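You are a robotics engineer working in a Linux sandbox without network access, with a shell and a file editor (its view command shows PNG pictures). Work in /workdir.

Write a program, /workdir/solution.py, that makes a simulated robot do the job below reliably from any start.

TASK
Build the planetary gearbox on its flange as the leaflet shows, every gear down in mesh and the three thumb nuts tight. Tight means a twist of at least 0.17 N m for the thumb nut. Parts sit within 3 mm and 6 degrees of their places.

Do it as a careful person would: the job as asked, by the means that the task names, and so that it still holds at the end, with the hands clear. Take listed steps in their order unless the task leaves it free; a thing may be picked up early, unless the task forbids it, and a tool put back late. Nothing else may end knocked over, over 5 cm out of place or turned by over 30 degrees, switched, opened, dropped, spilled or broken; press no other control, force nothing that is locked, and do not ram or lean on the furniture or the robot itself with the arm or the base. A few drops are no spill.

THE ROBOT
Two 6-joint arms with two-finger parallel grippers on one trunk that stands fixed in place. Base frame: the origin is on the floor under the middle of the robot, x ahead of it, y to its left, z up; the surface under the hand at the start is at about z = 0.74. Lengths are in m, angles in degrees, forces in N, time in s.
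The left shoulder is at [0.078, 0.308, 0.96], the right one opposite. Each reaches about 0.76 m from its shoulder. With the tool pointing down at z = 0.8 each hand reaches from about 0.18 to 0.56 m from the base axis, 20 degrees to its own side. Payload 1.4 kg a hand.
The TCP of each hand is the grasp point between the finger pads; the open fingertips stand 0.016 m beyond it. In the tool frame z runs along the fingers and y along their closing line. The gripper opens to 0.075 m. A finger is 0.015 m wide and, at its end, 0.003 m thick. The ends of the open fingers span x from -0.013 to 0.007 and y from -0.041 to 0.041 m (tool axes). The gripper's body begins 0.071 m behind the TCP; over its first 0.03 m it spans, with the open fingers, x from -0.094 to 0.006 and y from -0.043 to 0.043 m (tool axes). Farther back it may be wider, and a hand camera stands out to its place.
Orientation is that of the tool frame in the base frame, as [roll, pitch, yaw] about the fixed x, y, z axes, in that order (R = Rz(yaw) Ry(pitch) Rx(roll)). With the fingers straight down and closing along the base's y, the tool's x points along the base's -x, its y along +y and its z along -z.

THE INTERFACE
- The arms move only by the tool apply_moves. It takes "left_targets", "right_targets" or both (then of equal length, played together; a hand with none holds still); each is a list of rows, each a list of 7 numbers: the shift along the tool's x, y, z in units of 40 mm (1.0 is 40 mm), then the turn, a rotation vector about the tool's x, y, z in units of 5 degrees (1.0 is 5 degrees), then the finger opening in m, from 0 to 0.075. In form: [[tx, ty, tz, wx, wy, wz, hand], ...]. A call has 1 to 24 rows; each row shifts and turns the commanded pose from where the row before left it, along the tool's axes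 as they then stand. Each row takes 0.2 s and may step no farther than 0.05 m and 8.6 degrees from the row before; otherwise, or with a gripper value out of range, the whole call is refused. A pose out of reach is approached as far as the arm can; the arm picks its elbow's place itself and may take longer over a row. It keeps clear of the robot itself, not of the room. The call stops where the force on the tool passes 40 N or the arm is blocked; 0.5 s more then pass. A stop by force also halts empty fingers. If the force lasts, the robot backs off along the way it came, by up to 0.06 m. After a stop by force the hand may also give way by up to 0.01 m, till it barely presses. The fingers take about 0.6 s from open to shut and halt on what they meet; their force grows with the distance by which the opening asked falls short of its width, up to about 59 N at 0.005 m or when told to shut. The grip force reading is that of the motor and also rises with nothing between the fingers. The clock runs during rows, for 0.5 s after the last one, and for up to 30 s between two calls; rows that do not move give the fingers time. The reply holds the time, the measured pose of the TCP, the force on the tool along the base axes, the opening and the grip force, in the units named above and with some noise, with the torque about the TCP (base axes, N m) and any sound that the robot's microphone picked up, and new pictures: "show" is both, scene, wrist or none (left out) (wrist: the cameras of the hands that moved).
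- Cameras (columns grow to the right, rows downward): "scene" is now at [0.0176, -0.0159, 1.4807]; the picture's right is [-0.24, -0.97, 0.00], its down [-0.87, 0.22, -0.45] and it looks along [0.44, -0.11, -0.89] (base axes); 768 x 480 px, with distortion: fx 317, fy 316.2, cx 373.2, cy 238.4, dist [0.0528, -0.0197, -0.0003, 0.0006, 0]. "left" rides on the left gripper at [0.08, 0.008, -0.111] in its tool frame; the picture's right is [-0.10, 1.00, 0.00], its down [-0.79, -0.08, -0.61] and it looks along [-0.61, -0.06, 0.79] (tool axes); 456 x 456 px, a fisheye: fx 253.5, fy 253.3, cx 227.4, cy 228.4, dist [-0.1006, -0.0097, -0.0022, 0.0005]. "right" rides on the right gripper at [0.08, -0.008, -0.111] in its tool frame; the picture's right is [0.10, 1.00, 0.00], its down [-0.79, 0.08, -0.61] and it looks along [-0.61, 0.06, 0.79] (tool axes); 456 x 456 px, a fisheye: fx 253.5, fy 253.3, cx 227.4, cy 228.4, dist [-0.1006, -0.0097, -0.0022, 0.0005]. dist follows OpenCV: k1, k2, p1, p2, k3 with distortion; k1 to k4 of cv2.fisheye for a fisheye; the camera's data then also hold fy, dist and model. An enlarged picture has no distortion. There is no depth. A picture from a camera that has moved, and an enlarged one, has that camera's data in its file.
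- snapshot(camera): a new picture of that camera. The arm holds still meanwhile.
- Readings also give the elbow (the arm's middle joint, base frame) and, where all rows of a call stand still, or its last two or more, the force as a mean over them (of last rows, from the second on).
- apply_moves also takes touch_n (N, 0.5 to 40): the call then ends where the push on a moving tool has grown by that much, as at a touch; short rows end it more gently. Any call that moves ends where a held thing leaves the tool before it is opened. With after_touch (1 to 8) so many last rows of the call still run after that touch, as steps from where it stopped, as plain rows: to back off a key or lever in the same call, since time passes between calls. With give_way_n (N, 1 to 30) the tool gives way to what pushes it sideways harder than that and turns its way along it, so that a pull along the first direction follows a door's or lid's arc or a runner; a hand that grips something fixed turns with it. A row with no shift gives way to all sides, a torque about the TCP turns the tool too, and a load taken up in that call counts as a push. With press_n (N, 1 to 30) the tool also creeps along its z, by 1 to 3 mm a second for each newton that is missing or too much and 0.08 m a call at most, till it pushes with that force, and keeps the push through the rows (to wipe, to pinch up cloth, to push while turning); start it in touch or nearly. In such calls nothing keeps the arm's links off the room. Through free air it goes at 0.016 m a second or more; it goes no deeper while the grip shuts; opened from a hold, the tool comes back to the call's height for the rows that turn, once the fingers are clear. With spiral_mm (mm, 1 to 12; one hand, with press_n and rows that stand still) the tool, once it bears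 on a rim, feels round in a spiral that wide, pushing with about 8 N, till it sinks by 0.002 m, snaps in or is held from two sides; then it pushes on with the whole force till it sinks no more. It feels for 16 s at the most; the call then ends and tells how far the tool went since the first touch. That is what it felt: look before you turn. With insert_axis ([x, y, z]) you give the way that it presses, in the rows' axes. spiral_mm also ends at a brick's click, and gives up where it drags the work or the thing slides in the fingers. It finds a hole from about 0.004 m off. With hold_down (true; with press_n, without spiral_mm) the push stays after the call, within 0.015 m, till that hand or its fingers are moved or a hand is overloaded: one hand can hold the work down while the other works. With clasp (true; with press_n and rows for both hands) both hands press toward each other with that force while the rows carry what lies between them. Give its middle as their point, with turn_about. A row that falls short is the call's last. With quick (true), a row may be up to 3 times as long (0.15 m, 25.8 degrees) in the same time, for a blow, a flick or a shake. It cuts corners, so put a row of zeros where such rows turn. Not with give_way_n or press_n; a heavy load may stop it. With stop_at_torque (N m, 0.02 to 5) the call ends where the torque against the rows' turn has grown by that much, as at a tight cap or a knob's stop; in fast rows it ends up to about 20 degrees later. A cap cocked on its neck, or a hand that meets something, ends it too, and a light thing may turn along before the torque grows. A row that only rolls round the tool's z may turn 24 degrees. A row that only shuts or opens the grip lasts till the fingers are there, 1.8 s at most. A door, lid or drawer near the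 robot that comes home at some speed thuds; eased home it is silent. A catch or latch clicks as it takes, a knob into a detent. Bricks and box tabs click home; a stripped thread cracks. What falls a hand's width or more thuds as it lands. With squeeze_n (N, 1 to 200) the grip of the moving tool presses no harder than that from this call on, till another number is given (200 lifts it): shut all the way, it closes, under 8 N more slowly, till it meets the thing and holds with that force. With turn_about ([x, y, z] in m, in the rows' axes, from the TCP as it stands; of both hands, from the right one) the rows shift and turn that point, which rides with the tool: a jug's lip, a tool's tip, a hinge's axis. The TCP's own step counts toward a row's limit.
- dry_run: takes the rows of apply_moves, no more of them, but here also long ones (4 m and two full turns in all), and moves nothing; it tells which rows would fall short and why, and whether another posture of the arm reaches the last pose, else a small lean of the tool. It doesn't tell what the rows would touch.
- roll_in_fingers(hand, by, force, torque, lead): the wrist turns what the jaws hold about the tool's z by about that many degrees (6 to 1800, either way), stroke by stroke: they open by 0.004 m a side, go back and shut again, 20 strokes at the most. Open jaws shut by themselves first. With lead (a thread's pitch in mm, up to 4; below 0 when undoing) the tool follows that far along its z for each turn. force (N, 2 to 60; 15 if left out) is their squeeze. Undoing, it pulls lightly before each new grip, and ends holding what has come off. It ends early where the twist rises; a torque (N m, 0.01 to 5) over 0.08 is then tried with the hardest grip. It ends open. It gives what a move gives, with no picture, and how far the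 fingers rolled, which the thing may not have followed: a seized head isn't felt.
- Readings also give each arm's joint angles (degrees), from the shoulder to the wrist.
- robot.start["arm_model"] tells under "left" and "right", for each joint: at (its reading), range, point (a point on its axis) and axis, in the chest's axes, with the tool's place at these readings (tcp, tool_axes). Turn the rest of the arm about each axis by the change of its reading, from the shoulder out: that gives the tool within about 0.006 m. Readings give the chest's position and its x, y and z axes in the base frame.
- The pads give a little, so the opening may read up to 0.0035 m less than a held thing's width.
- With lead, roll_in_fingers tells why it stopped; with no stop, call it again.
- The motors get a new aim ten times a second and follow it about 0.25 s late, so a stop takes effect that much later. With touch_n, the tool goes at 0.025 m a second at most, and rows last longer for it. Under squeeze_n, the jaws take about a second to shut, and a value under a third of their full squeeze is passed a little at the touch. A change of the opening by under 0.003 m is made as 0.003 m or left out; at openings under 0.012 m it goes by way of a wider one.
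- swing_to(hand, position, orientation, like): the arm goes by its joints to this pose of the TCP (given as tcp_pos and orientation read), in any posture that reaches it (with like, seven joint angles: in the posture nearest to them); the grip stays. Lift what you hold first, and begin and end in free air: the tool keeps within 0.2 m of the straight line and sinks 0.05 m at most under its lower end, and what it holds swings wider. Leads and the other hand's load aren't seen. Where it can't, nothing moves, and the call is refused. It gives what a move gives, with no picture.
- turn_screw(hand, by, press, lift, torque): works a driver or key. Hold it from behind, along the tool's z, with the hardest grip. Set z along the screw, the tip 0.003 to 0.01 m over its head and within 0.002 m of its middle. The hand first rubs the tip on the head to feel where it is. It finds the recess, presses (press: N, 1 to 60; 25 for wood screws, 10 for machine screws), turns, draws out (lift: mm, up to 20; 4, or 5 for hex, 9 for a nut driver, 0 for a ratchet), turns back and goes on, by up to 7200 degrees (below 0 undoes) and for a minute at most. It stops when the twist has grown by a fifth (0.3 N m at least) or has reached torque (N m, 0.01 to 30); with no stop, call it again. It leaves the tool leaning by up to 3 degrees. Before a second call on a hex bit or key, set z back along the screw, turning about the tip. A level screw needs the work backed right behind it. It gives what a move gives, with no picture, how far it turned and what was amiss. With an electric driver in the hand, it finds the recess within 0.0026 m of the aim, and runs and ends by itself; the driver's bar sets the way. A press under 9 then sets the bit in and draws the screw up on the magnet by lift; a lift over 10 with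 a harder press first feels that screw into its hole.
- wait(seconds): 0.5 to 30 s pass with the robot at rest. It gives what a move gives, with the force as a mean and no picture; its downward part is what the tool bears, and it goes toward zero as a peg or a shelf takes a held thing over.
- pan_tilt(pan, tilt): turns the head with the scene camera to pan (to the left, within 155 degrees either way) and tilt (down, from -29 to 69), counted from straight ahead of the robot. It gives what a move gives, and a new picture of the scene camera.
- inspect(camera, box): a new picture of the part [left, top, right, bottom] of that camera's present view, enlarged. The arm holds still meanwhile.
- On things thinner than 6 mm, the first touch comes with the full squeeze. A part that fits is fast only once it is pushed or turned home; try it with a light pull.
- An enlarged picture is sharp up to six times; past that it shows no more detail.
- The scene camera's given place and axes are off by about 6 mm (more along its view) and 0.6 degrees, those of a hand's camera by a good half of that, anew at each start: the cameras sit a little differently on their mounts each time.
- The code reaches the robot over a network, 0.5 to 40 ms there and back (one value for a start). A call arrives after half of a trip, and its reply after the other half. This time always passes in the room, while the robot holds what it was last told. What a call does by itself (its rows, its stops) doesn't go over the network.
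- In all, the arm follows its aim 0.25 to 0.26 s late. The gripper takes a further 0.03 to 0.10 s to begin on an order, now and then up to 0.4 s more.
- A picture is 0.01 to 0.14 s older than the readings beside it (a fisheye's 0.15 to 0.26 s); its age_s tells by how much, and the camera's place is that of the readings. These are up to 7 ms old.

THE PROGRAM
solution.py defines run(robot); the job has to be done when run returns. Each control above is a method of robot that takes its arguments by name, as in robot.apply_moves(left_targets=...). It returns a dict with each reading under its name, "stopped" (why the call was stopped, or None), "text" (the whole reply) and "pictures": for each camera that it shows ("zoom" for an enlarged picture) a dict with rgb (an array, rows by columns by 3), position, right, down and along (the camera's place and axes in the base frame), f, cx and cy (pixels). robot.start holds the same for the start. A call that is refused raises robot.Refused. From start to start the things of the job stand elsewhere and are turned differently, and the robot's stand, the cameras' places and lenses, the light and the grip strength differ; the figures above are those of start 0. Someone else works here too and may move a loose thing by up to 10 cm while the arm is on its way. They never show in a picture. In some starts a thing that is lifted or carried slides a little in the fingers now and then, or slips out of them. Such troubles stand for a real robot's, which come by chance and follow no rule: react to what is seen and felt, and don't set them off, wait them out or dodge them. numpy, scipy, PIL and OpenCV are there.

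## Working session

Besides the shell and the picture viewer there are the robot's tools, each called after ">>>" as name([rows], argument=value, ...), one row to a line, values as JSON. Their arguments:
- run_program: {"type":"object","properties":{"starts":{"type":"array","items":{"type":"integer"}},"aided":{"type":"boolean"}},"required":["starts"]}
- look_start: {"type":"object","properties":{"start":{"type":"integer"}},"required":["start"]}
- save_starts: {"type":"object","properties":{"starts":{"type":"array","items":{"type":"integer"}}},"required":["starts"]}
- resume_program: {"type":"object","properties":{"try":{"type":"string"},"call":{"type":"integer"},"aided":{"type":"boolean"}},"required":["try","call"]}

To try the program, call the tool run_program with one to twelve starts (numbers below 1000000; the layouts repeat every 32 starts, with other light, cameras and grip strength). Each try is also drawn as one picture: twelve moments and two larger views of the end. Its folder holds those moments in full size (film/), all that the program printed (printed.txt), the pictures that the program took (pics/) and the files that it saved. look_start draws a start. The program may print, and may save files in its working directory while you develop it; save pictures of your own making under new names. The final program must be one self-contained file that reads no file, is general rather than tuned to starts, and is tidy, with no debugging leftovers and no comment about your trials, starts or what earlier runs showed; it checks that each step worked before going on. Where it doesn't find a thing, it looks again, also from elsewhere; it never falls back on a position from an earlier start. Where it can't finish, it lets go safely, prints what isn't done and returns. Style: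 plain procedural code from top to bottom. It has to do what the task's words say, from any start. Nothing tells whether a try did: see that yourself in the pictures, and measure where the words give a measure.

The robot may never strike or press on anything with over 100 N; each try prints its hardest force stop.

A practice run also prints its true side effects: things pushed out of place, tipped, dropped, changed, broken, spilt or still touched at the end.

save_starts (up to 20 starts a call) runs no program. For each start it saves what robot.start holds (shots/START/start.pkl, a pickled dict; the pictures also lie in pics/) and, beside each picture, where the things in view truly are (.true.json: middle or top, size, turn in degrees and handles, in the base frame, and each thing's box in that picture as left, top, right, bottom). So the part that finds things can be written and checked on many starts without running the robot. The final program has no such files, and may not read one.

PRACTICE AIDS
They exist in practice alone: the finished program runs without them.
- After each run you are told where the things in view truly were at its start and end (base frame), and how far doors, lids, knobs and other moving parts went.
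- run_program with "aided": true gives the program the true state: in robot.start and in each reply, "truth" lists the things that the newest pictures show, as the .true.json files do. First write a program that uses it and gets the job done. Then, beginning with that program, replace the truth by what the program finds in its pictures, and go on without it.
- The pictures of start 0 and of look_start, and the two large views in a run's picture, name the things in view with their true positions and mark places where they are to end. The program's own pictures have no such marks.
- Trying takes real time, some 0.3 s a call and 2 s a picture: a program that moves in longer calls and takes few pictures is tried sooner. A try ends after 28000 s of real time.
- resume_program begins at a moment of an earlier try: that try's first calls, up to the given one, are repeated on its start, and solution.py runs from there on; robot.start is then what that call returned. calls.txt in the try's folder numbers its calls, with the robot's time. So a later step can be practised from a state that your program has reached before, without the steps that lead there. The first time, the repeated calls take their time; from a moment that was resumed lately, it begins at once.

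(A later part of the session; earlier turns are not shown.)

```bash
cd /workdir; cut -c1-190 runs/012_start3/log.txt | head -230
```

```text
   3.4 p0      travel left 0 0 spare 185.95 rows 13 [161.43 517.41 960.  ]
  10.1 p0      travel right 0 0 spare 185.61 rows 15 [ 161.43 -517.61  960.  ]
  15.2 p7   survey cover 0 [0.83]
  15.2 p7   survey ring 0 [0.79 0.79]
  15.2 p7   survey blue 0 [0.94]
  15.2 p7   survey blue 44.00 []
  15.2 p7   survey orange 0 [0.35 0.89]
  15.2 p7   survey red 0 [0.85]
  15.2 p7   survey planet 0 [0.63 0.65 0.62 0.66 0.61 0.64 0.26]
  15.2 p7   survey bush 0 [0.74 0.27 0.37 0.37 0.31 0.23 0.38]
  15.2 p7   survey nut 0 [0.94 0.92 0.89]
  15.2 p7   survey holder 0 [0.8]
  15.2 p7   SURVEY missing {}
  15.2 p7      travel left 0 0 spare 126.92 rows 11 [390.  299.9 930. ]
  29.2 p9   mount left [-2.3   1.92  3.08  0.09 -0.16 -0.18] 0.95 0.91
  29.2 p9      travel left 0 0 spare 31.79 rows 8 [411.62  71.95 905.  ]
  33.2 p10  locate left flange sup 0.83 miss [ -7.3   13.26 -10.74   1.78   3.03   0.81] surprise 3.29 radius 70.21
  33.2 p10     left [ 0.24 -0.17 -0.15 -0.01  0.03  0.01] T [463.09  39.06] 56.32
  33.2 p10     travel left 0 0 spare 29.32 rows 7 [411.62  71.95 900.  ]
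  37.3 p11  locate left flange sup 0.85 miss [ 0.46 -0.9   0.58 -0.37  0.19  0.15] surprise 0.99 radius 8.01
  37.3 p11     left [ 0.38  0.25  0.09  0.01 -0.01  0.09] T [463.01  39.11] 55.58
  37.3 p11     travel left 0 0 spare 11.67 rows 13 [402.63   2.17 890.  ]
  42.2 p12  locate left flange sup 0.86 miss [-0.15 -2.02 -0.05 -0.01  0.1  -0.15] surprise 3.25 radius 8.00
  42.2 p12     left [-0.39 -1.06 -0.01 -0.01  0.01 -0.1 ] T [463.19  38.98] 55.71
  42.2 p12     travel left 0 0 spare 21.50 rows 12 [394.84  82.83 890.  ]
  46.9 p13  locate left flange sup 0.86 miss [ 0.18  0.18  0.11  0.04  0.02 -0.04] surprise 0.32 radius 8.00
  46.9 p13     left [ 0.11  0.11  0.06  0.02  0.01 -0.02] T [463.21  38.97] 55.66
  46.9 p13     travel left 0 0 spare 17.12 rows 11 [471.65 108.64 890.  ]
  51.4 p14  locate left flange sup 0.85 miss [ 1.47  2.28 -0.19  0.01  0.07  0.06] surprise 8.25 radius 8.00
  51.4 p14     left [ 1.1   1.68 -0.12  0.02  0.03  0.09] T [463.23  38.98] 55.60
  51.4 p14     travel left 0 0 spare 27.16 rows 9 [407.74 111.15 920.  ]
  55.5 p15  locate left flange sup 0.87 miss [ 0.65  0.53  0.29 -0.01 -0.05  0.14] surprise 0.78 radius 8.00
  55.5 p15     left [ 0.46  0.43  0.14 -0.01 -0.03  0.1 ] T [463.22  38.99] 55.63
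  55.5 p15     travel left 0 0 spare 65.97 rows 20 [161.43 517.41 960.  ]
  61.8 p15     travel right 0 0 spare 117.11 rows 11 [ 390.  -300.1  930. ]
  69.5 p17  mount right [-6.08 -2.17 -3.11  0.09 -0.07 -0.15] 0.97 0.94
  69.5 p17     travel right 0 0 spare 34.65 rows 10 [417.3    0.37 905.  ]
  74.0 p18  locate right flange sup 0.88 miss [-4.87 -7.39 -9.53 -1.19  2.37  0.16] surprise 1.97 radius 70.26
  74.0 p18     left [ 0.06  0.08 -0.04 -0.01  0.01 -0.  ] T [464.11  39.35] 56.17
  74.0 p18     travel right 0 0 spare 27.37 rows 8 [417.3    0.37 900.  ]
  78.2 p19  locate right flange sup 0.90 miss [ 0.65 -1.13  1.09  0.24  0.19 -0.37] surprise 4.03 radius 9.33
  78.2 p19     left [ 0.59 -0.81  0.1  -0.    0.04 -0.17] T [464.1  39.3] 56.53
  78.2 p19     travel right 0 0 spare 19.49 rows 9 [386.69 -25.37 890.  ]
  82.3 p20  locate right flange sup 0.88 miss [-0.51 -0.65  0.62 -0.14  0.13  0.27] surprise 3.30 radius 8.00
  82.3 p20     left [-0.19 -0.16  0.13 -0.02  0.05  0.1 ] T [464.2   39.39] 56.71
  82.3 p20     travel right 0 0 spare 25.12 rows 11 [369.13  42.76 890.  ]
  86.8 p21  locate right flange sup 0.89 miss [-1.15  1.6  -0.1   0.06  0.13  0.2 ] surprise 2.66 radius 8.00
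  86.8 p21     left [-0.78  1.03 -0.05  0.04  0.07  0.14] T [464.23  39.42] 56.60
  86.8 p21     travel right 0 0 spare 33.59 rows 9 [378.68   8.12 920.  ]
  90.9 p22  locate right flange sup 0.91 miss [ 0.39  0.27  0.73  0.03 -0.09 -0.05] surprise 0.91 radius 8.00
  90.9 p22     left [ 0.24  0.15  0.4   0.02 -0.05 -0.03] T [464.21  39.4 ] 56.59
  90.9 p22  CHECKPOINT 62 built 0
  90.9 p22  SPOT [320.  40. 740.]
  90.9 p22     travel right 0 0 spare 49.55 rows 17 [ 161.43 -517.61  960.  ]
  98.6 p22     travel left 0 0 spare 18.18 rows 19 [299.89  55.08 818.  ]
 104.5 p23  locate left cover sup 0.78 miss [ 0.51 -0.11  0.37 -0.07 -0.01 -0.89] surprise 0.47 radius 15.47
 104.5 p23     left [ 0.03 -0.1   0.15 -0.04  0.01  0.  ] T [300.4   54.74] 14.95
 104.5 p23  SHIFT cover left [300.4   54.74] to [428. 352.] lean 0.00
 104.5 p23     travel left 0 0 spare 2.00 rows 2 [300.08  55.13 795.  ]
 107.4 p24  locate left cover sup 0.81 miss [ 0.22  0.44 -0.03  0.    0.03  0.08] surprise 0.31 radius 8.00
 107.4 p24     left [ 0.1   0.21 -0.01  0.01  0.02  0.04] T [300.49  54.82] 15.01
 111.7 p24     settled 1 [ 0.04  0.31  0.58  0.18  0.27 -0.09]
 113.3 p24  grip cover width 24.60 squeeze 60.20 [-0.12 -0.54 -0.65 -0.22 -0.3   0.08]
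 116.3 p25  hold cover sup 0.84 change [ 0.51 -0.13 -0.32 -0.21  0.15 -0.05] tilt 0.18
 116.3 p25     travel left 75 0 spare 7.17 rows 17 [427.07 351.77 794.14]
 122.0 p26  hold cover sup 0.84 change [ 0.13 -0.72  0.    0.07 -0.07 -0.07] tilt 0.61
 125.8 p26     lower left -0.28 stuck 0 [ 0.07  0.22 -0.06  0.1  -0.02] F [0.31 0.13 3.89]
 131.3 p27  locate left cover sup 0.76 miss [-0.1   0.85 -0.61  0.05  0.04 -0.02] surprise 1.57 radius 16.32
 131.3 p27     left [-0.16  0.07 -0.42  0.04  0.03  0.  ] T [428.06 352.41] 74.92
 131.3 p27  CHECKPOINT 88 built 0
 131.3 p27  DRAW left [464.21  39.4 ] to [320.  40.] lean 10.00
 131.3 p27     travel left 135 0 spare 2.00 rows 16 [412.06  42.8  870.67]
 137.2 p28  locate left flange sup 0.85 miss [-1.34 -1.97  0.24 -0.03  0.02 -0.92] surprise 0.63 radius 14.00
 137.2 p28     left [-0.07 -0.18  0.15 -0.02  0.02 -0.01] T [463.41  38.21] 55.79
 144.4 p28     settled 1 [-0.93 -0.05 -0.07  0.31  0.1  -0.19]
 145.9 p28  grip flange width 4.40 squeeze 59.80 [ 0.97  0.44  0.19 -0.17 -0.11  0.19]
 147.1 p28     pull [-39.1    1.11   0.24   0.18   0.19   0.19] lead [ 0.56 -1.4   2.2  -0.86 -0.03  0.68]
 148.2 p28     pull [-38.61   0.55   0.04   0.58   1.87   0.16] lead [ 0.98 -1.16  1.72  1.31 -0.53  1.36]
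 149.3 p28     pull [-38.08   0.05   0.22   0.36   2.05  -0.5 ] lead [ 1.32 -0.91  1.19  3.48 -1.45  1.35]
 150.4 p28     pull [-32.24  -0.47   0.05   0.01   0.88  -0.57] lead [ 1.42 -0.74  0.88  4.32 -2.03  0.97]
 151.6 p28     pull [-26.75   0.06   0.03  -0.28   0.47  -0.56] lead [ 1.47 -1.17  1.68  4.13 -2.61  0.55]
 152.7 p28     pull [-16.93  -0.03  -0.12  -0.25  -0.01  -0.11] lead [ 1.34 -1.15  1.68  3.94 -2.85  0.34]
 153.9 p28     pull [-7.22 -0.36 -0.07 -0.19 -0.27  0.34] lead [ 1.31 -1.26  1.91  3.52 -2.79  0.65]
 155.1 p28     pull [ 0.16 -0.74  0.07 -0.19 -0.44  0.4 ] lead [ 1.41 -1.54  2.39  2.9  -2.59  1.13]
 155.1 p29  drawn 0.76 [423.19  39.9  739.63] tilt 0.22
 156.4 p29     pull [-29.2    0.05  -0.12  -0.04  -0.37   0.34] lead [ 1.32 -1.5   2.38  2.56 -2.35  1.36]
 157.5 p29     pull [-17.94  -0.84  -0.14   0.31   0.08   0.21] lead [ 1.29 -0.87  1.28  3.3  -2.14  1.51]
 158.7 p29     pull [-12.91  -1.32  -0.02   0.13   0.35  -0.6 ] lead [ 1.71 -1.02  1.57  3.51 -2.29  1.36]
 159.8 p29     pull [-5.49 -0.52 -0.13 -0.16  0.34 -0.97] lead [ 1.75 -1.07  1.7   3.49 -2.78  0.49]
 160.9 p29     pull [-0.11 -0.72 -0.1  -0.18  0.2  -0.53] lead [ 1.74 -0.96  1.55  3.51 -3.13 -0.01]
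 160.9 p30  drawn 0.70 [382.97  38.26 739.66] tilt 0.05
 162.2 p30     pull [-30.22   0.82  -0.3   -0.22  -0.09   0.58] lead [ 1.55 -1.    1.7   3.24 -3.14  0.44]
 163.4 p30     pull [-17.93   1.15  -0.33  -0.19  -0.62   1.06] lead [ 1.24 -1.07  1.89  2.59 -2.75  1.14]
 164.5 p30     pull [-9.95 -0.34 -0.35  0.33 -0.09  0.27] lead [ 1.58 -0.92  1.72  2.82 -2.36  1.71]
 165.6 p30     pull [-2.64 -0.41 -0.26  0.26  0.44 -0.4 ] lead [ 1.76 -0.68  1.39  3.38 -2.52  1.52]
 165.6 p31  drawn 0.74 [345.39  36.24 740.13] tilt 0.11
 167.0 p31     pull [-18.68   4.34  -0.26   0.07   0.56  -0.56] lead [ 1.62 -0.81  1.72  3.59 -2.96  0.89]
 168.1 p31     pull [-8.97  2.87 -0.35 -0.04  0.13  0.05] lead [ 1.38 -0.69  1.62  3.61 -3.11  0.72]
 169.2 p31     pull [-1.65  0.78 -0.5   0.14  0.1   0.53] lead [ 1.46 -0.72  1.82  3.67 -3.01  1.32]
 169.2 p32  drawn 0.78 [320.86  36.91 740.1 ] tilt 0.12
 176.8 p33  locate left flange sup 0.81 miss [ 0.79 -1.04  0.39 -0.13  0.01 -0.16] surprise 0.87 radius 29.07
 176.8 p33     left [ 0.05 -0.28  0.2  -0.09  0.02  0.  ] T [321.52  36.39] 46.90
 176.8 p33  CHECKPOINT 124 built 0
 176.8 p33     travel left 0 0 spare 12.97 rows 16 [547.57 347.17 808.6 ]
 182.7 p34  locate left bush sup 0.81 miss [ 5.93  0.86 -1.41 -0.02  0.17 -0.  ] surprise 6.64 radius 14.00
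 182.7 p34     left [-0.18  0.16 -0.6  -0.01  0.06  0.01] T [551.8  348.92] 0.06
 182.7 p34  BUILD 0 bush left [551.8  348.92] lean 0.00 twist -22.88
 182.7 p34     travel left 0 0 spare 2.00 rows 2 [551.76 348.42 785.6 ]
 185.7 p35  locate left bush sup 0.80 miss [ 0.07 -1.1  -0.53 -0.    0.08 -0.  ] surprise 1.43 radius 8.00
 185.7 p35     left [-0.01 -0.55 -0.3  -0.01  0.03 -0.05] T [551.85 348.61] 0.05
 204.1 p35     settled 7 [-1.8  -0.97 -2.43  0.07  0.26 -0.93]
 205.6 p35  grip bush width 36.50 squeeze 60.80 [ 1.2   1.08  2.88 -0.24 -0.45 -0.  ]
 208.7 p36  hold bush sup 0.85 change [ 0.31  1.12 -0.31  0.11  0.24 -0.  ] tilt 0.82
 208.7 p36     travel left 135 0 spare 12.81 rows 32 [321.    37.68 889.51]
 218.1 p37  hold bush sup 0.84 change [ 0.16  0.25 -0.16 -0.22  0.06  0.  ] tilt 0.08
 218.1 p38  locate left flange sup 0.87 miss [-0.6   0.19  0.69 -0.18  0.03  0.15] surprise 2.84 radius 12.40
 218.1 p38     left [ 0.04 -0.36  0.48 -0.13  0.02  0.  ] T [321.03  36.97] 47.13
 224.5 p39  hold bush sup 0.87 change [0.13 0.77 0.12 0.16 0.05 0.  ] tilt 0.60
 224.5 p40  locate left flange sup 0.85 miss [-0.13 -0.37  0.35 -0.15  0.12 -0.04] surprise 2.16 radius 4.00
 224.5 p40     left [-0.1  -0.27  0.31 -0.11  0.08  0.03] T [320.99  36.94] 47.22
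 227.2 p41  hold bush sup 0.86 change [-0.15  0.35 -0.04 -0.03  0.02 -0.  ] tilt 0.73
 227.2 p42  locate left flange sup 0.84 miss [-0.67 -0.73  0.31 -0.14  0.11 -0.06] surprise 2.51 radius 4.00
 227.2 p42     left [-0.45 -0.51  0.25 -0.11  0.08  0.  ] T [320.83  36.82] 47.27
 237.2 p42     settled 7 [-0.42  0.17  0.24  0.68 -0.4  -0.15]
 237.2 p43  hold bush sup 0.87 change [ 0.09  0.56  0.22  0.01  0.08 -0.  ] tilt 1.22
 237.2 p44  locate left flange sup 0.85 miss [ 0.02 -0.08  0.39 -0.11  0.08  0.08] surprise 1.64 radius 4.00
 237.2 p44     left [ 0.   -0.07  0.29 -0.08  0.07  0.04] T [320.84  36.84] 47.30
 237.2 p44     settled 0 [ 0.09 -0.   -0.03  0.69 -0.48 -0.34]
 239.2 p44     dipped -2.26 [-0.37  0.15  7.34 -0.42  0.53  0.28]
 240.9 p44     lower left 0.60 stuck 0 [-0.44 -1.42 -0.74  0.18  0.09] F [ 0.61 -0.51  2.02]
 242.7 p44     lower left -0.73 stuck 0 [-0.28 -1.19 -0.73  0.1   0.17] F [ 2.71 -3.59  5.21]
 242.7 p44  FIT bush left -0.73 of 9.60
 250.5 p45  locate left flange sup 0.88 miss [ 0.29 -0.02  0.06 -0.09  0.03 -0.12] surprise 1.31 radius 4.00
 250.5 p45     left [ 0.21 -0.    0.06 -0.07  0.02 -0.04] T [320.88  36.88] 47.28
 250.5 p45  SEATED bush sup 0.95 [ 0.03  0.04 -0.52  0.32  0.49 -0.  ]
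 250.5 p45  CHECKPOINT 178 built 1
 250.5 p45     travel left 135 0 spare 9.21 rows 14 [396.44 175.5  837.  ]
 255.8 p46  locate left blue sup 0.82 miss [ 0.59  0.89 -0.69  0.07  0.1   0.05] surprise 2.25 radius 14.00
 255.8 p46     left [-0.29  0.21 -0.52  0.05  0.08  0.  ] T [397.78 175.85] -15.37
 255.8 p46  BUILD 1 blue left [397.78 175.85] lean 0.00 twist -19.77
 255.8 p46     travel left 0 0 spare 3.89 rows 2 [397.31 176.02 814.  ]
 258.6 p47  locate left blue sup 0.82 miss [-0.44 -0.5  -0.79  0.07  0.11 -0.06] surprise 3.27 radius 8.00
 258.6 p47     left [-0.34 -0.19 -0.57  0.04  0.07 -0.03] T [397.81 175.54] -15.41
 264.7 p47     settled 2 [-0.55 -0.14 -0.96  0.24  0.14 -0.1 ]
 266.2 p47  grip blue width 56.80 squeeze 59.40 [ 0.5   0.25  0.96 -0.23 -0.14  0.12]
 269.3 p48  hold blue sup 0.85 change [-0.05  0.37 -0.68  0.17  0.13 -0.02] tilt 0.28
 269.3 p48     travel left 135 0 spare 4.28 rows 15 [320.74  37.26 895.88]
 274.6 p49  hold blue sup 0.81 change [ 0.07  0.65  0.21  0.01 -0.01 -0.02] tilt 0.29
 274.6 p50  locate left flange sup 0.89 miss [-0.16 -0.23  0.45 -0.14 -0.01 -0.3 ] surprise 1.35 radius 12.03
 274.6 p50     left [ 0.1  -0.32  0.32 -0.11 -0.   -0.  ] T [320.65  37.09] 47.00
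 280.8 p51  hold blue sup 0.83 change [ 0.37  0.48 -0.02 -0.07  0.02  0.14] tilt 0.88
 280.8 p52  locate left flange sup 0.87 miss [ 0.29 -0.6   0.33 -0.15  0.02  0.18] surprise 1.81 radius 4.00
 280.8 p52     left [ 0.15 -0.37  0.28 -0.12  0.01  0.07] T [320.74  37.  ] 47.20
 288.0 p52     settled 5 [ 0.01 -0.02 -0.01  0.58 -0.52 -0.37]
 288.0 p53  hold blue sup 0.83 change [ 0.27  0.6   0.19 -0.02  0.01 -0.05] tilt 1.27
 288.0 p54  locate left flange sup 0.89 miss [ 0.29 -0.06  0.42 -0.12  0.01  0.2 ] surprise 1.88 radius 4.00
 288.0 p54     left [ 0.19 -0.07  0.33 -0.09  0.02  0.08] T [320.8   37.09] 47.27
 291.7 p54     settled 3 [-0.05  0.12  0.07  0.5  -0.36 -0.78]
 291.7 p55  hold blue sup 0.83 change [ 0.27  0.56  0.09 -0.01  0.02  0.02] tilt 1.15
 291.7 p56  locate left flange sup 0.89 miss [ 0.14 -0.33  0.21 -0.11 -0.    0.12] surprise 0.99 radius 4.00
 291.7 p56     left [ 0.09 -0.25  0.16 -0.09  0.    0.05] T [320.8   37.11] 47.31
 302.9 p56     settled 7 [-0.15 -0.2  -0.01  0.75 -0.64  0.37]
 302.9 p57  hold blue sup 0.82 change [-0.11  0.33 -0.01 -0.01 -0.   -0.01] tilt 1.37
 302.9 p58  locate left flange sup 0.90 miss [-0.04 -0.19  0.18 -0.07  0.03  0.12] surprise 0.76 radius 4.00
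 302.9 p58     left [-0.04 -0.15  0.14 -0.06  0.03  0.05] T [320.8   37.12] 47.34
 304.9 p58     dipped -1.46 [ 0.18  1.25 20.54 -0.51  0.66 -0.13]
 306.6 p58     lower left 14.15 stuck 0 [-0.25 -0.44 -0.84  0.01  0.23] F [ 0.84 -0.05  2.54]
 308.4 p58     lower left 6.10 stuck 0 [-0.24 -0.65 -0.53  0.18  0.18] F [-0.02  0.09  2.06]
 310.1 p58     lower left 0.29 stuck 0 [ 0.3  -0.71 -0.77 -0.08  0.2 ] F [ 0.19 -0.61  2.35]
 310.1 p58  FIT blue left 0.29 of 22.00
 318.0 p59  locate left flange sup 0.68 miss [ 0.7   0.23  0.02 -0.05  0.02  0.04] surprise 1.10 radius 4.00
 318.0 p59     left [ 0.55  0.2   0.03 -0.04 -0.    0.05] T [320.88  37.17] 47.35
 318.0 p59     carrier 0.89 [ 0.38  0.45 -0.05 -0.1   0.24  0.34]
 318.0 p59  SEATED blue sup 0.89 [-0.05  0.01 -0.11 -0.07  0.38 -0.  ]
 318.0 p59  CHECKPOINT 233 built 2
 318.0 p59     travel left 0 0 spare 1.33 rows 21 [161.43 517.41 960.  ]
 325.2 p59     travel right 0 0 spare 20.71 rows 21 [ 432.34 -127.22  816.77]
 331.6 p60  locate right ring sup 0.80 miss [ 1.77  0.31 -1.75 -0.1   0.21  0.49] surprise 7.32 radius 15.75
 331.6 p60     left [-0.56 -0.28 -0.93 -0.06  0.12 -0.  ] T [ 469.31 -143.46] -53.56
 331.6 p60  BUILD 2 ring right [ 469.31 -143.46] lean 8.00 twist -9.93
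 331.6 p60     travel right 0 0 spare 1.98 rows 2 [ 433.49 -127.06  793.77]
 334.8 p61  locate right ring sup 0.77 miss [ 1.02 -0.79 -0.39 -0.03  0.01 -0.16] surprise 2.82 radius 8.00
 334.8 p61     left [ 0.45 -0.43 -0.22 -0.02 -0.02 -0.07] T [ 469.54 -143.65] -53.66
 340.9 p61     settled 2 [-0.06 -0.04 -1.35 -0.03 -0.02 -0.08]
 342.5 p61  grip ring width 8.80 squeeze 59.80 [-0.04  0.3   1.35 -0.01 -0.01  0.17]
 345.6 p62  hold ring sup 0.80 change [ 0.42  0.67 -0.11 -0.07 -0.04 -0.14] tilt 0.12
 345.6 p62     travel right 135 0 spare 6.13 rows 15 [292.2   64.03 906.64]
 350.9 p63  hold ring sup 0.80 change [ 0.39 -0.08 -0.01  0.   -0.05 -0.  ] tilt 0.63
 350.9 p64  locate right flange sup 0.85 miss [ 0.37 -0.1   1.1   0.18 -0.07  0.06] surprise 4.13 radius 14.11
 350.9 p64     left [ 0.33  0.47  0.77  0.13 -0.06 -0.  ] T [320.91  36.72] 47.37
 350.9 p64     carrier 0.88 [ 0.06  0.01  0.04 -0.03  0.09  0.23]
 354.5 p65  hold ring sup 0.81 change [ 0.2   0.17 -0.22  0.02 -0.01  0.09] tilt 0.43
 354.5 p66  locate right flange sup 0.88 miss [ 0.25  0.68  0.9   0.12 -0.08  0.  ] surprise 2.68 radius 4.01
 354.5 p66     left [ 0.23  0.47  0.65  0.1  -0.06  0.  ] T [320.86  36.74] 47.38
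 354.5 p66     carrier 0.92 [ 0.01 -0.04  0.04 -0.02  0.09  0.04]
 357.3 p67  hold ring sup 0.80 change [ 0.46  0.14 -0.04  0.06 -0.01  0.06] tilt 0.88
 357.3 p68  locate right flange sup 0.88 miss [ 0.66  0.03  0.66  0.1  -0.02 -0.08] surprise 1.81 radius 4.00
 357.3 p68     left [ 0.46  0.06  0.48  0.08 -0.02 -0.05] T [320.95  36.64] 47.35
 357.3 p68     carrier 0.90 [ 0.   -0.    0.04 -0.02  0.08  0.01]
 363.5 p68     settled 5 [-0.25  0.06  0.02  0.31  0.2  -0.03]
 363.5 p69  hold ring sup 0.80 change [ 0.39 -0.06 -0.23  0.05  0.03  0.03] tilt 0.62
 363.5 p70  locate right flange sup 0.88 miss [ 0.39  0.15  0.49  0.1  -0.03 -0.03] surprise 1.00 radius 4.00
 363.5 p70     left [ 0.29  0.12  0.35  0.07 -0.02 -0.03] T [320.98  36.59] 47.34
 363.5 p70     carrier 0.90 [ 0.   -0.01  0.04 -0.04  0.07  0.11]
 366.1 p70     settled 2 [-0.21 -0.19  0.07  0.05 -0.17  0.03]
 367.9 p70     dipped -3.56 [-0.6  -0.69 79.44 -0.62  0.41 -0.03]
 370.0 p70     lower left 68.33 stuck 0 [-0.64 -0.02 -0.38  0.19  0.06] F [0.1  0.49 4.2 ]
 372.1 p70     lower left 67.95 stuck 1 [-1.19 -0.01 -0.29  0.1   0.1 ] F [ 3.67  5.64 11.15]
 373.9 p70     lower left 67.95 stuck 2 [-0.57 -0.13 -0.24  0.06 -0.01] F [2.73 6.07 8.76]
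 377.6 p70     lower left 68.13 stuck 3 [-0.15 -0.36 -0.19 -0.09 -0.52] F [4.73 8.02 2.51]
 381.4 p70     lower left 56.30 stuck 0 [-0.72 -0.13 -0.34  0.47 -0.11] F [ 5.02  8.38 -0.26]
 383.5 p70     lower left 42.90 stuck 0 [-0.9  -0.28 -0.41  0.3  -0.06] F [0.34 0.39 2.67]
 385.6 p70     lower left 30.66 stuck 0 [-0.67 -0.21 -0.38  0.3  -0.13] F [-0.01  0.01  2.3 ]
 387.8 p70     lower left 18.65 stuck 0 [-0.78 -0.35 -0.3   0.27  0.25] F [-0.39  0.4   2.4 ]
 389.9 p70     lower left 5.86 stuck 0 [-1.07  0.19 -0.08  0.19 -0.12] F [0.45 0.55 2.57]
 391.9 p70     lower left 1.16 stuck 0 [-1.45 -0.82 -0.07  0.16  0.27] F [0.48 1.06 6.08]
 393.6 p70     lower left 1.21 stuck 1 [-1.7  -0.48 -0.06  0.11  0.3 ] F [ 0.31 -0.04  5.91]
 393.6 p70  FIT ring left 1.21 of 83.00
 401.7 p71  locate right flange sup 0.73 miss [ 0.76 -0.53  0.77  0.15 -0.09 -0.12] surprise 4.15 radius 4.00
 401.7 p71     left [ 0.62 -0.39  0.52  0.09 -0.06 -0.1 ] T [321.01  36.42] 47.31
 401.7 p71     carrier 0.91 [ 0.01  0.08  0.03 -0.02  0.03 -0.25]
 401.7 p71  SEATED ring sup 0.76 [-0.04 -0.41  0.24  0.12  0.07  0.11]
 401.7 p71  CHECKPOINT 288 built 3
 401.7 p71     travel right 0 0 spare 9.97 rows 18 [ 161.43 -517.61  960.  ]
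 410.0 p71     travel left 0 0 spare 20.07 rows 9 [295.78 368.55 808.77]
 413.8 p72  locate left planet sup 0.57 miss [-0.48  0.94  0.11  0.01 -0.01  4.34] surprise 0.89 radius 14.00
 413.8 p72     left [ 0.02  0.04  0.04  0.   -0.01  0.01] T [297.63 370.79] -6.80
 413.8 p72  BUILD 3 planet left [297.63 370.79] lean 8.00 twist -22.62
 413.8 p72     travel left 0 0 spare 2.00 rows 2 [295.49 369.1  785.77]
 416.6 p73  locate left planet sup 0.56 miss [-0.45 -0.19  0.1   0.   -0.02  0.16] surprise 0.58 radius 8.00
```

View /workdir/runs/012_start3/film.png

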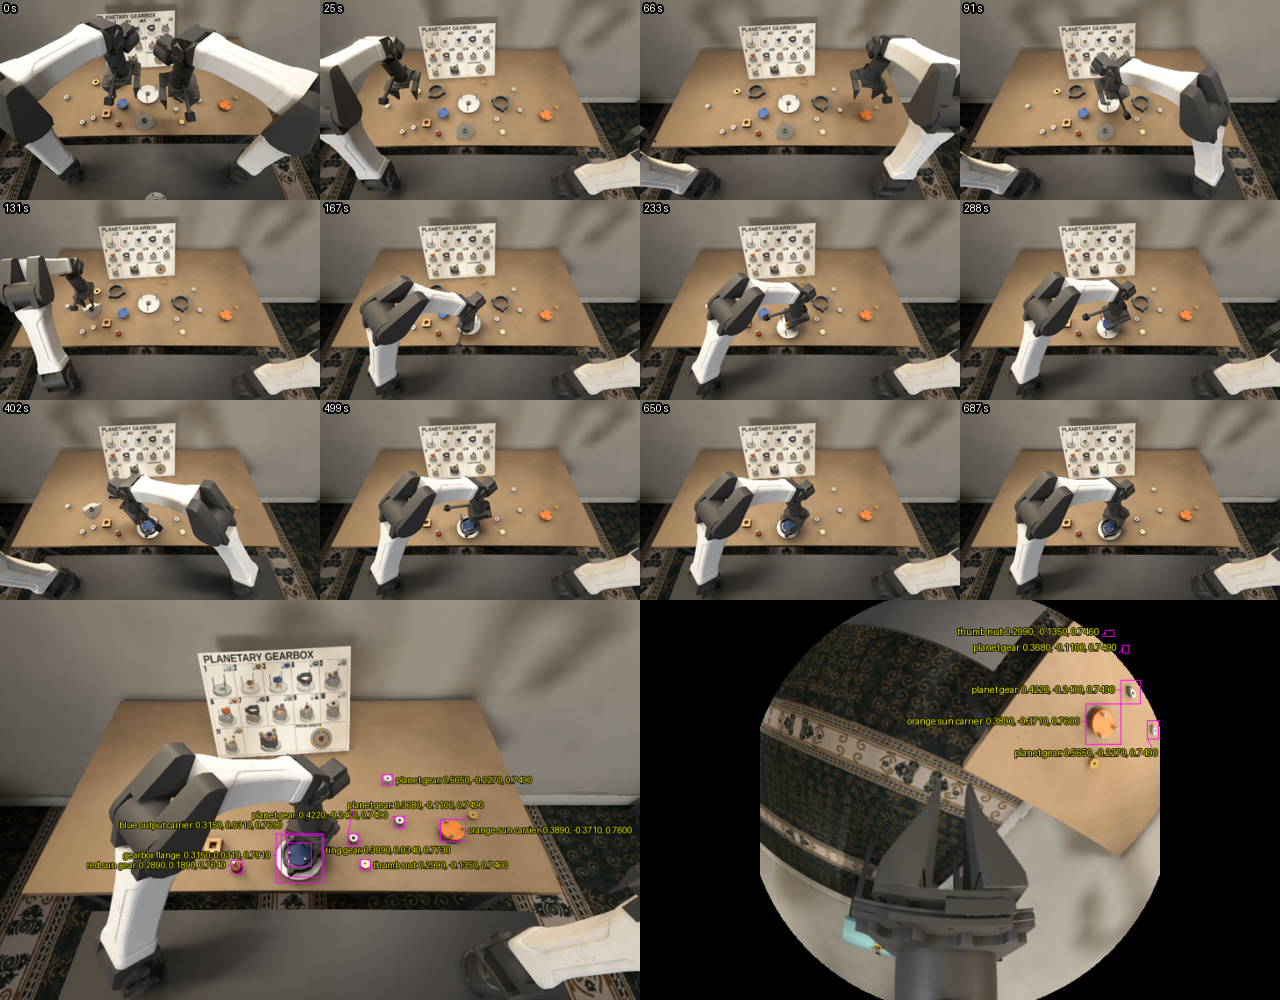

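```bash
cd /workdir; cut -c1-150 runs/012_start3/log.txt | sed -n '231,400p' | grep -v '   left \[' | head -130
```

```text
 421.4 p73     settled 1 [ 0.08 -0.7   0.34  0.09 -0.02 -0.06]
 422.9 p73  grip planet width 25.10 squeeze 59.80 [ 0.02  1.25 -0.04 -0.09 -0.08  0.18]
 426.0 p74  hold planet sup 0.67 change [-1.36 -0.98  2.14  0.98  0.15  0.12] tilt 1.35
 426.0 p74     travel left 135 0 spare 7.77 rows 25 [333.52  16.33 887.31]
 434.2 p75  hold planet sup 0.62 change [ 0.29  0.75  0.07 -0.26 -0.24  0.31] tilt 0.66
 434.2 p76  locate left flange sup 0.81 miss [ 0.28  0.69 -0.14 -0.08  0.04 -0.12] surprise 0.57 radius 11.90
 434.2 p76     carrier 0.87 [-0.07 -0.03 -0.01 -0.07  0.04  0.06]
 440.6 p77  hold planet sup 0.65 change [ 0.14  0.82  0.09  0.15  0.07 -0.06] tilt 1.02
 440.6 p78  locate left flange sup 0.80 miss [-0.   -0.14 -0.11 -0.12  0.01 -0.03] surprise 0.78 radius 4.00
 440.6 p78     carrier 0.84 [-0.02  0.03 -0.02 -0.07 -0.01  0.07]
 443.8 p79  hold planet sup 0.64 change [-0.01  0.71  0.01  0.01  0.15 -0.09] tilt 1.28
 443.8 p80  locate left flange sup 0.81 miss [-0.18 -0.42 -0.1  -0.11  0.01 -0.02] surprise 0.74 radius 4.00
 443.8 p80     carrier 0.84 [-0.02  0.02 -0.02 -0.06  0.   -0.1 ]
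 446.9 p80     settled 2 [ 0.3   0.11 -0.06  0.28 -0.26  0.19]
 448.7 p80     dipped 3.39 [ 0.69 -0.94 19.39 -0.65 -0.11 -0.3 ]
 450.4 p80     lower left 19.45 stuck 1 [ 0.32 -1.54 -0.58 -0.23  0.27] F [ 0.37 -0.15  5.79]
 452.1 p80     lower left 19.47 stuck 2 [ 1.54 -0.58 -0.62 -0.25  0.3 ] F [ 0.66 -1.74  6.98]
 455.9 p80     lower left 19.52 stuck 3 [ 2.12 -1.19 -0.73 -0.42  0.16] F [ 0.58 -1.63  6.89]
 459.8 p80     lower left 9.79 stuck 0 [-0.56  2.96  0.16  0.14  0.3 ] F [-2.07  1.29  2.17]
 461.6 p80     lower left 3.91 stuck 0 [-0.66  2.1  -0.09 -0.11  0.2 ] F [0.32 0.34 2.82]
 463.3 p80     lower left 3.41 stuck 1 [-0.72  2.25  0.02 -0.11  0.18] F [-2.33  2.7   5.86]
 465.1 p80     lower left 3.41 stuck 2 [-0.52  2.38  0.   -0.11  0.21] F [-2.69  2.5   5.86]
 468.6 p80     lower left 3.48 stuck 3 [ 0.71  3.18  0.01 -0.17  0.15] F [-0.95  0.28  6.29]
 472.4 p80     lower left 3.36 stuck 4 [0.52 3.71 0.   0.08 0.01] F [-3.2   1.71  6.4 ]
 476.5 p80     lower left 3.60 stuck 5 [ 1.6   3.13  0.13 -0.19  0.48] F [-4.8   3.97  3.46]
 476.5 p80  FIT planet left 3.60 of 16.00
 480.6 p81  hold planet sup 0.66 change [ 0.03  0.44 -0.04 -0.31  0.2  -0.42] tilt 0.37
 480.6 p82  locate left flange sup 0.69 miss [-0.17 -0.16 -0.07 -0.07  0.04  0.01] surprise 0.38 radius 4.00
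 480.6 p82     carrier 0.84 [ 0.11 -0.52  0.08  0.07 -0.03  6.82]
 484.2 p83  hold planet sup 0.64 change [ 0.24  0.77  0.02 -0.16  0.06  0.04] tilt 1.10
 484.2 p84  locate left flange sup 0.76 miss [-0.27  0.02 -0.03 -0.02  0.05 -0.01] surprise 0.20 radius 4.00
 484.2 p84     carrier 0.82 [ 0.03 -0.09  0.03 -0.08  0.02  0.13]
 496.3 p84     settled 7 [ 0.03 -0.34 -0.12  0.55 -0.72  0.02]
 496.3 p85  hold planet sup 0.66 change [ 0.48  1.01 -0.04  0.23 -0.17  0.37] tilt 1.07
 496.3 p86  locate left flange sup 0.75 miss [ 0.38  0.39 -0.08 -0.03  0.06  0.06] surprise 0.86 radius 4.00
 496.3 p86     carrier 0.80 [ 0.01 -0.02  0.02 -0.03  0.01 -0.08]
 502.2 p86     settled 4 [ 0.07 -0.24 -0.1   0.39 -0.44  0.54]
 502.2 p87  hold planet sup 0.67 change [ 0.54  0.7  -0.12 -0.11  0.05  0.01] tilt 1.18
 502.2 p88  locate left flange sup 0.76 miss [ 0.29  0.25 -0.05 -0.04  0.04  0.04] surprise 0.48 radius 4.00
 502.2 p88     carrier 0.82 [ 0.02 -0.01  0.01 -0.04 -0.01  0.04]
 512.6 p88     settled 7 [-0.04 -0.05 -0.    0.69 -0.64  0.31]
 512.6 p89  hold planet sup 0.66 change [ 0.14  1.   -0.01 -0.06  0.25 -0.23] tilt 1.46
 512.6 p90  locate left flange sup 0.75 miss [ 0.23  0.2  -0.13 -0.02  0.06  0.07] surprise 0.54 radius 4.00
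 512.6 p90     carrier 0.78 [ 0.01 -0.    0.02 -0.04  0.01 -0.02]
 515.1 p90     dipped 1.45 [ 0.45  0.44 17.45 -0.8   0.63 -0.7 ]
 516.9 p90     lower left 12.75 stuck 0 [-0.24  2.   -0.2  -0.09  0.3 ] F [0.94 0.33 2.6 ]
 518.6 p90     lower left 6.95 stuck 0 [-1.    1.76  0.06  0.23  0.28] F [ 0.8  -0.25  2.29]
 520.3 p90     lower left 3.67 stuck 0 [-0.2   2.63 -0.11  0.02 -0.12] F [ 0.55 -1.04  4.4 ]
 522.1 p90     lower left 3.54 stuck 1 [-0.88  2.03 -0.12  0.03 -0.08] F [-0.91  1.85  5.87]
 523.8 p90     lower left 3.59 stuck 2 [ 0.23  2.88 -0.13 -0.01  0.37] F [-0.64  0.52  5.95]
 527.4 p90     lower left 3.64 stuck 3 [ 0.8   2.89 -0.16 -0.07  0.28] F [-1.67  1.3  -1.44]
 531.1 p90     lower left 3.56 stuck 4 [ 1.07  2.87  0.11 -0.22  0.19] F [-5.97  5.32  3.16]
 535.2 p90     lower left 3.66 stuck 5 [ 1.2   3.42 -0.01 -0.48  0.28] F [-5.49  5.05  2.81]
 535.2 p90  FIT planet left 3.66 of 16.00
 539.2 p91  hold planet sup 0.64 change [ 0.3   0.66 -0.03  0.05 -0.02  0.28] tilt 0.20
 539.2 p92  locate left flange sup 0.72 miss [ 0.34  0.1  -0.14 -0.05  0.02 -0.11] surprise 1.15 radius 4.00
 539.2 p92     carrier 0.79 [-0.05 -0.07  0.05 -0.07  0.04  6.39]
 542.9 p93  hold planet sup 0.67 change [ 0.36  0.98  0.05 -0.42  0.19 -0.09] tilt 1.17
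 542.9 p94  locate left flange sup 0.74 miss [ 0.72  0.5   0.18 -0.04  0.01  0.02] surprise 1.64 radius 4.00
 542.9 p94     carrier 0.80 [-0.06 -0.07  0.02 -0.11  0.01  0.05]
 546.1 p95  hold planet sup 0.67 change [ 0.69  0.92  0.05 -0.09 -0.29  0.36] tilt 1.21
 546.1 p96  locate left flange sup 0.74 miss [ 0.22 -0.1   0.03 -0.05  0.05 -0.16] surprise 1.44 radius 4.00
 546.1 p96     carrier 0.82 [-0.03 -0.02  0.02 -0.1   0.01 -0.04]
 549.3 p97  hold planet sup 0.68 change [0.57 0.96 0.04 0.15 0.04 0.09] tilt 0.92
 549.3 p98  locate left flange sup 0.74 miss [ 0.5   0.39  0.11 -0.04  0.1  -0.05] surprise 2.19 radius 4.00
 549.3 p98     carrier 0.80 [-0.03 -0.03  0.01 -0.1   0.02  0.05]
 561.5 p98     settled 7 [-0.13 -0.1   0.02  0.81 -0.4  -0.46]
 561.5 p99  hold planet sup 0.64 change [ 0.4   0.87  0.02 -0.11  0.09 -0.12] tilt 1.62
 561.5 p100 locate left flange sup 0.74 miss [ 0.27  0.36  0.02 -0.03  0.07 -0.01] surprise 0.92 radius 4.00
 561.5 p100    carrier 0.80 [-0.01 -0.    0.   -0.12  0.03  0.04]
 564.0 p100    dipped 0.97 [ 1.27  0.12 16.97 -0.95  0.33  0.37]
 565.7 p100    lower left 10.15 stuck 0 [-0.22  1.5   0.14 -0.03 -0.06] F [0.78 0.16 2.84]
 567.4 p100    lower left 3.43 stuck 0 [-0.19  1.59  0.31  0.13 -0.02] F [ 0.65 -0.31  3.96]
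 569.2 p100    lower left 3.30 stuck 1 [-0.05  1.85  0.19  0.01  0.  ] F [ 3.58 -3.49  7.82]
 570.9 p100    lower left 3.30 stuck 2 [-0.2   1.71  0.2   0.03 -0.02] F [-0.26  0.24  6.92]
 574.4 p100    lower left 3.48 stuck 3 [ 0.93  2.    0.06 -0.26  0.36] F [-6.19  5.17  3.39]
 578.2 p100    lower left 3.51 stuck 4 [ 1.21  2.51  0.39 -0.24  0.36] F [-5.94  5.55  2.88]
 582.3 p100    lower left 3.67 stuck 5 [ 1.52  3.06  0.28 -0.38  0.3 ] F [-6.12  5.15  3.39]
 582.3 p100 FIT planet left 3.67 of 16.00
 586.3 p101 hold planet sup 0.69 change [ 0.4   0.85  0.1  -0.11  0.21 -0.16] tilt 0.30
 586.3 p102 locate left flange sup 0.68 miss [ 0.78  0.21  0.15 -0.07 -0.    0.09] surprise 1.34 radius 4.00
 586.3 p102    carrier 0.85 [-0.11  0.05  0.01 -0.12 -0.03  7.27]
 589.9 p103 hold planet sup 0.65 change [ 0.72  1.06  0.07  0.17 -0.27  0.36] tilt 0.81
 589.9 p104 locate left flange sup 0.74 miss [ 0.81  0.39  0.22 -0.02  0.02  0.12] surprise 1.71 radius 4.00
 589.9 p104    carrier 0.85 [-0.07  0.   -0.02 -0.1   0.03  0.06]
 593.1 p105 hold planet sup 0.68 change [ 0.82  1.57  0.19  1.35 -0.81 -0.54] tilt 1.63
 593.1 p106 locate left flange sup 0.74 miss [ 0.38  0.18  0.   -0.02  0.01  0.05] surprise 0.34 radius 4.00
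 593.1 p106    carrier 0.84 [-0.03  0.01 -0.03 -0.09  0.05 -0.04]
 605.3 p106    settled 7 [ 0.37  0.25 -0.05 -0.6  -0.01  0.88]
 605.3 p107 hold planet sup 0.65 change [ 0.66  1.23  0.06  0.23 -0.01  0.11] tilt 0.91
 605.3 p108 locate left flange sup 0.74 miss [ 0.84  0.44  0.07 -0.03 -0.    0.11] surprise 1.52 radius 4.00
 605.3 p108    carrier 0.82 [-0.01  0.   -0.02 -0.09  0.08  0.01]
 615.1 p108    settled 7 [-0.03 -0.16 -0.06 -0.76  0.04  0.58]
 615.1 p109 hold planet sup 0.65 change [ 0.66  1.09 -0.04  0.12  0.14 -0.2 ] tilt 0.67
 615.1 p110 locate left flange sup 0.73 miss [ 0.64  0.31 -0.09 -0.02  0.01  0.12] surprise 1.06 radius 4.00
 615.1 p110    carrier 0.84 [ 0.01 -0.   -0.03 -0.09  0.07  0.04]
 617.6 p110    dipped -1.14 [-0.56  0.92 14.86  1.    0.27 -0.71]
 619.3 p110    lower left 6.90 stuck 0 [1.41 3.68 0.08 0.11 0.23] F [ 0.06 -1.13  2.32]
 621.1 p110    lower left 3.18 stuck 0 [ 0.14  2.92  0.15 -0.05  0.29] F [0.68 0.3  5.18]
 622.8 p110    lower left 3.26 stuck 1 [-0.02  2.94  0.17 -0.03  0.27] F [-0.86  1.31  6.18]
 624.5 p110    lower left 3.09 stuck 2 [ 0.02  2.89  0.15 -0.05  0.27] F [-0.72  1.37  6.52]
 628.1 p110    lower left 4.34 stuck 3 [ 0.26  1.5  -0.2  -0.36 -0.07] F [-2.05  2.78 -1.92]
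 632.0 p110    lower left 3.10 stuck 4 [ 1.56  2.9   0.37 -0.11  0.48] F [-6.01  5.3   3.29]
 636.2 p110    lower left 3.06 stuck 5 [ 1.92  3.39  0.3  -0.22  0.31] F [-6.05  5.06  3.67]
 636.2 p110 FIT planet left 3.06 of 16.00
 640.2 p111 hold planet sup 0.67 change [ 0.42  1.    0.15  0.32  0.4  -0.35] tilt 0.47
 640.2 p112 locate left flange sup 0.69 miss [ 0.39  0.41 -0.01  0.    0.01  0.08] surprise 0.52 radius 4.00
 640.2 p112    carrier 0.86 [ 0.04 -0.06 -0.02 -0.08  0.09  7.34]
 643.9 p113 hold planet sup 0.63 change [ 0.69  1.34  0.17 -0.46  0.56  0.77] tilt 0.93
 643.9 p114 locate left flange sup 0.75 miss [ 0.45  0.56 -0.21  0.01  0.07  0.15] surprise 1.51 radius 4.00
 643.9 p114    carrier 0.87 [ 0.02  0.    0.03 -0.05  0.1  -0.03]
 647.1 p115 hold planet sup 0.66 change [ 0.73  0.95 -0.   -0.37  0.23  0.17] tilt 1.15
 647.1 p116 locate left flange sup 0.75 miss [ 0.17  0.04 -0.06  0.    0.06 -0.  ] surprise 0.42 radius 4.00
 647.1 p116    carrier 0.85 [-0.    0.01  0.01 -0.04  0.09  0.  ]
 650.4 p117 hold planet sup 0.67 change [ 0.65  1.26  0.05 -0.01  0.03  0.11] tilt 0.86
 650.4 p118 locate left flange sup 0.74 miss [ 0.02 -0.09 -0.01 -0.02  0.06  0.02] surprise 0.30 radius 4.00
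 650.4 p118    carrier 0.86 [-0.   -0.01  0.03 -0.04  0.09 -0.01]
 653.7 p119 hold planet sup 0.66 change [ 0.59  1.09  0.05 -0.03  0.26 -0.3 ] tilt 0.55
 653.7 p120 locate left flange sup 0.74 miss [0.46 0.33 0.04 0.   0.04 0.06] surprise 0.77 radius 4.00
 653.7 p120    carrier 0.87 [-0.   -0.01  0.04 -0.04  0.09  0.01]
 656.2 p120    dipped 0.13 [ 1.74  2.72 16.13  0.13  0.2   0.11]
 658.0 p120    lower left 14.53 stuck 1 [ 1.69  2.96  0.22 -0.13  0.42] F [1.76 0.83 5.07]
 659.7 p120    lower left 14.46 stuck 2 [ 1.51  2.86  0.25 -0.14  0.43] F [1.89 0.65 6.42]
 663.5 p120    lower left 13.27 stuck 3 [ 2.73  1.08 -0.1  -0.31  0.36] F [-5.72  6.93  3.37]
 667.2 p120    lower left 4.65 stuck 0 [-4.7  -4.61 -0.9   1.14 -0.5 ] F [-5.57  5.19  0.91]
 668.9 p120    lower left 3.40 stuck 1 [-4.97 -4.04 -0.96  1.17 -0.41] F [-0.79 -3.94  6.93]
 670.6 p120    lower left 3.43 stuck 2 [-4.92 -3.97 -0.96  1.18 -0.46] F [-1.08 -3.64  7.25]
 674.2 p120    lower left 3.39 stuck 3 [-4.96 -4.15 -1.02  1.33 -0.43] F [-6.74  4.21  3.76]
 677.9 p120    lower left 3.29 stuck 4 [-4.74 -4.63 -1.16  1.36 -0.26] F [-5.91  5.26  3.84]
 682.1 p120    lower left 3.39 stuck 5 [-8.16 -7.28 -1.4   1.61 -1.1 ] F [-6.02  4.55  4.52]
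```

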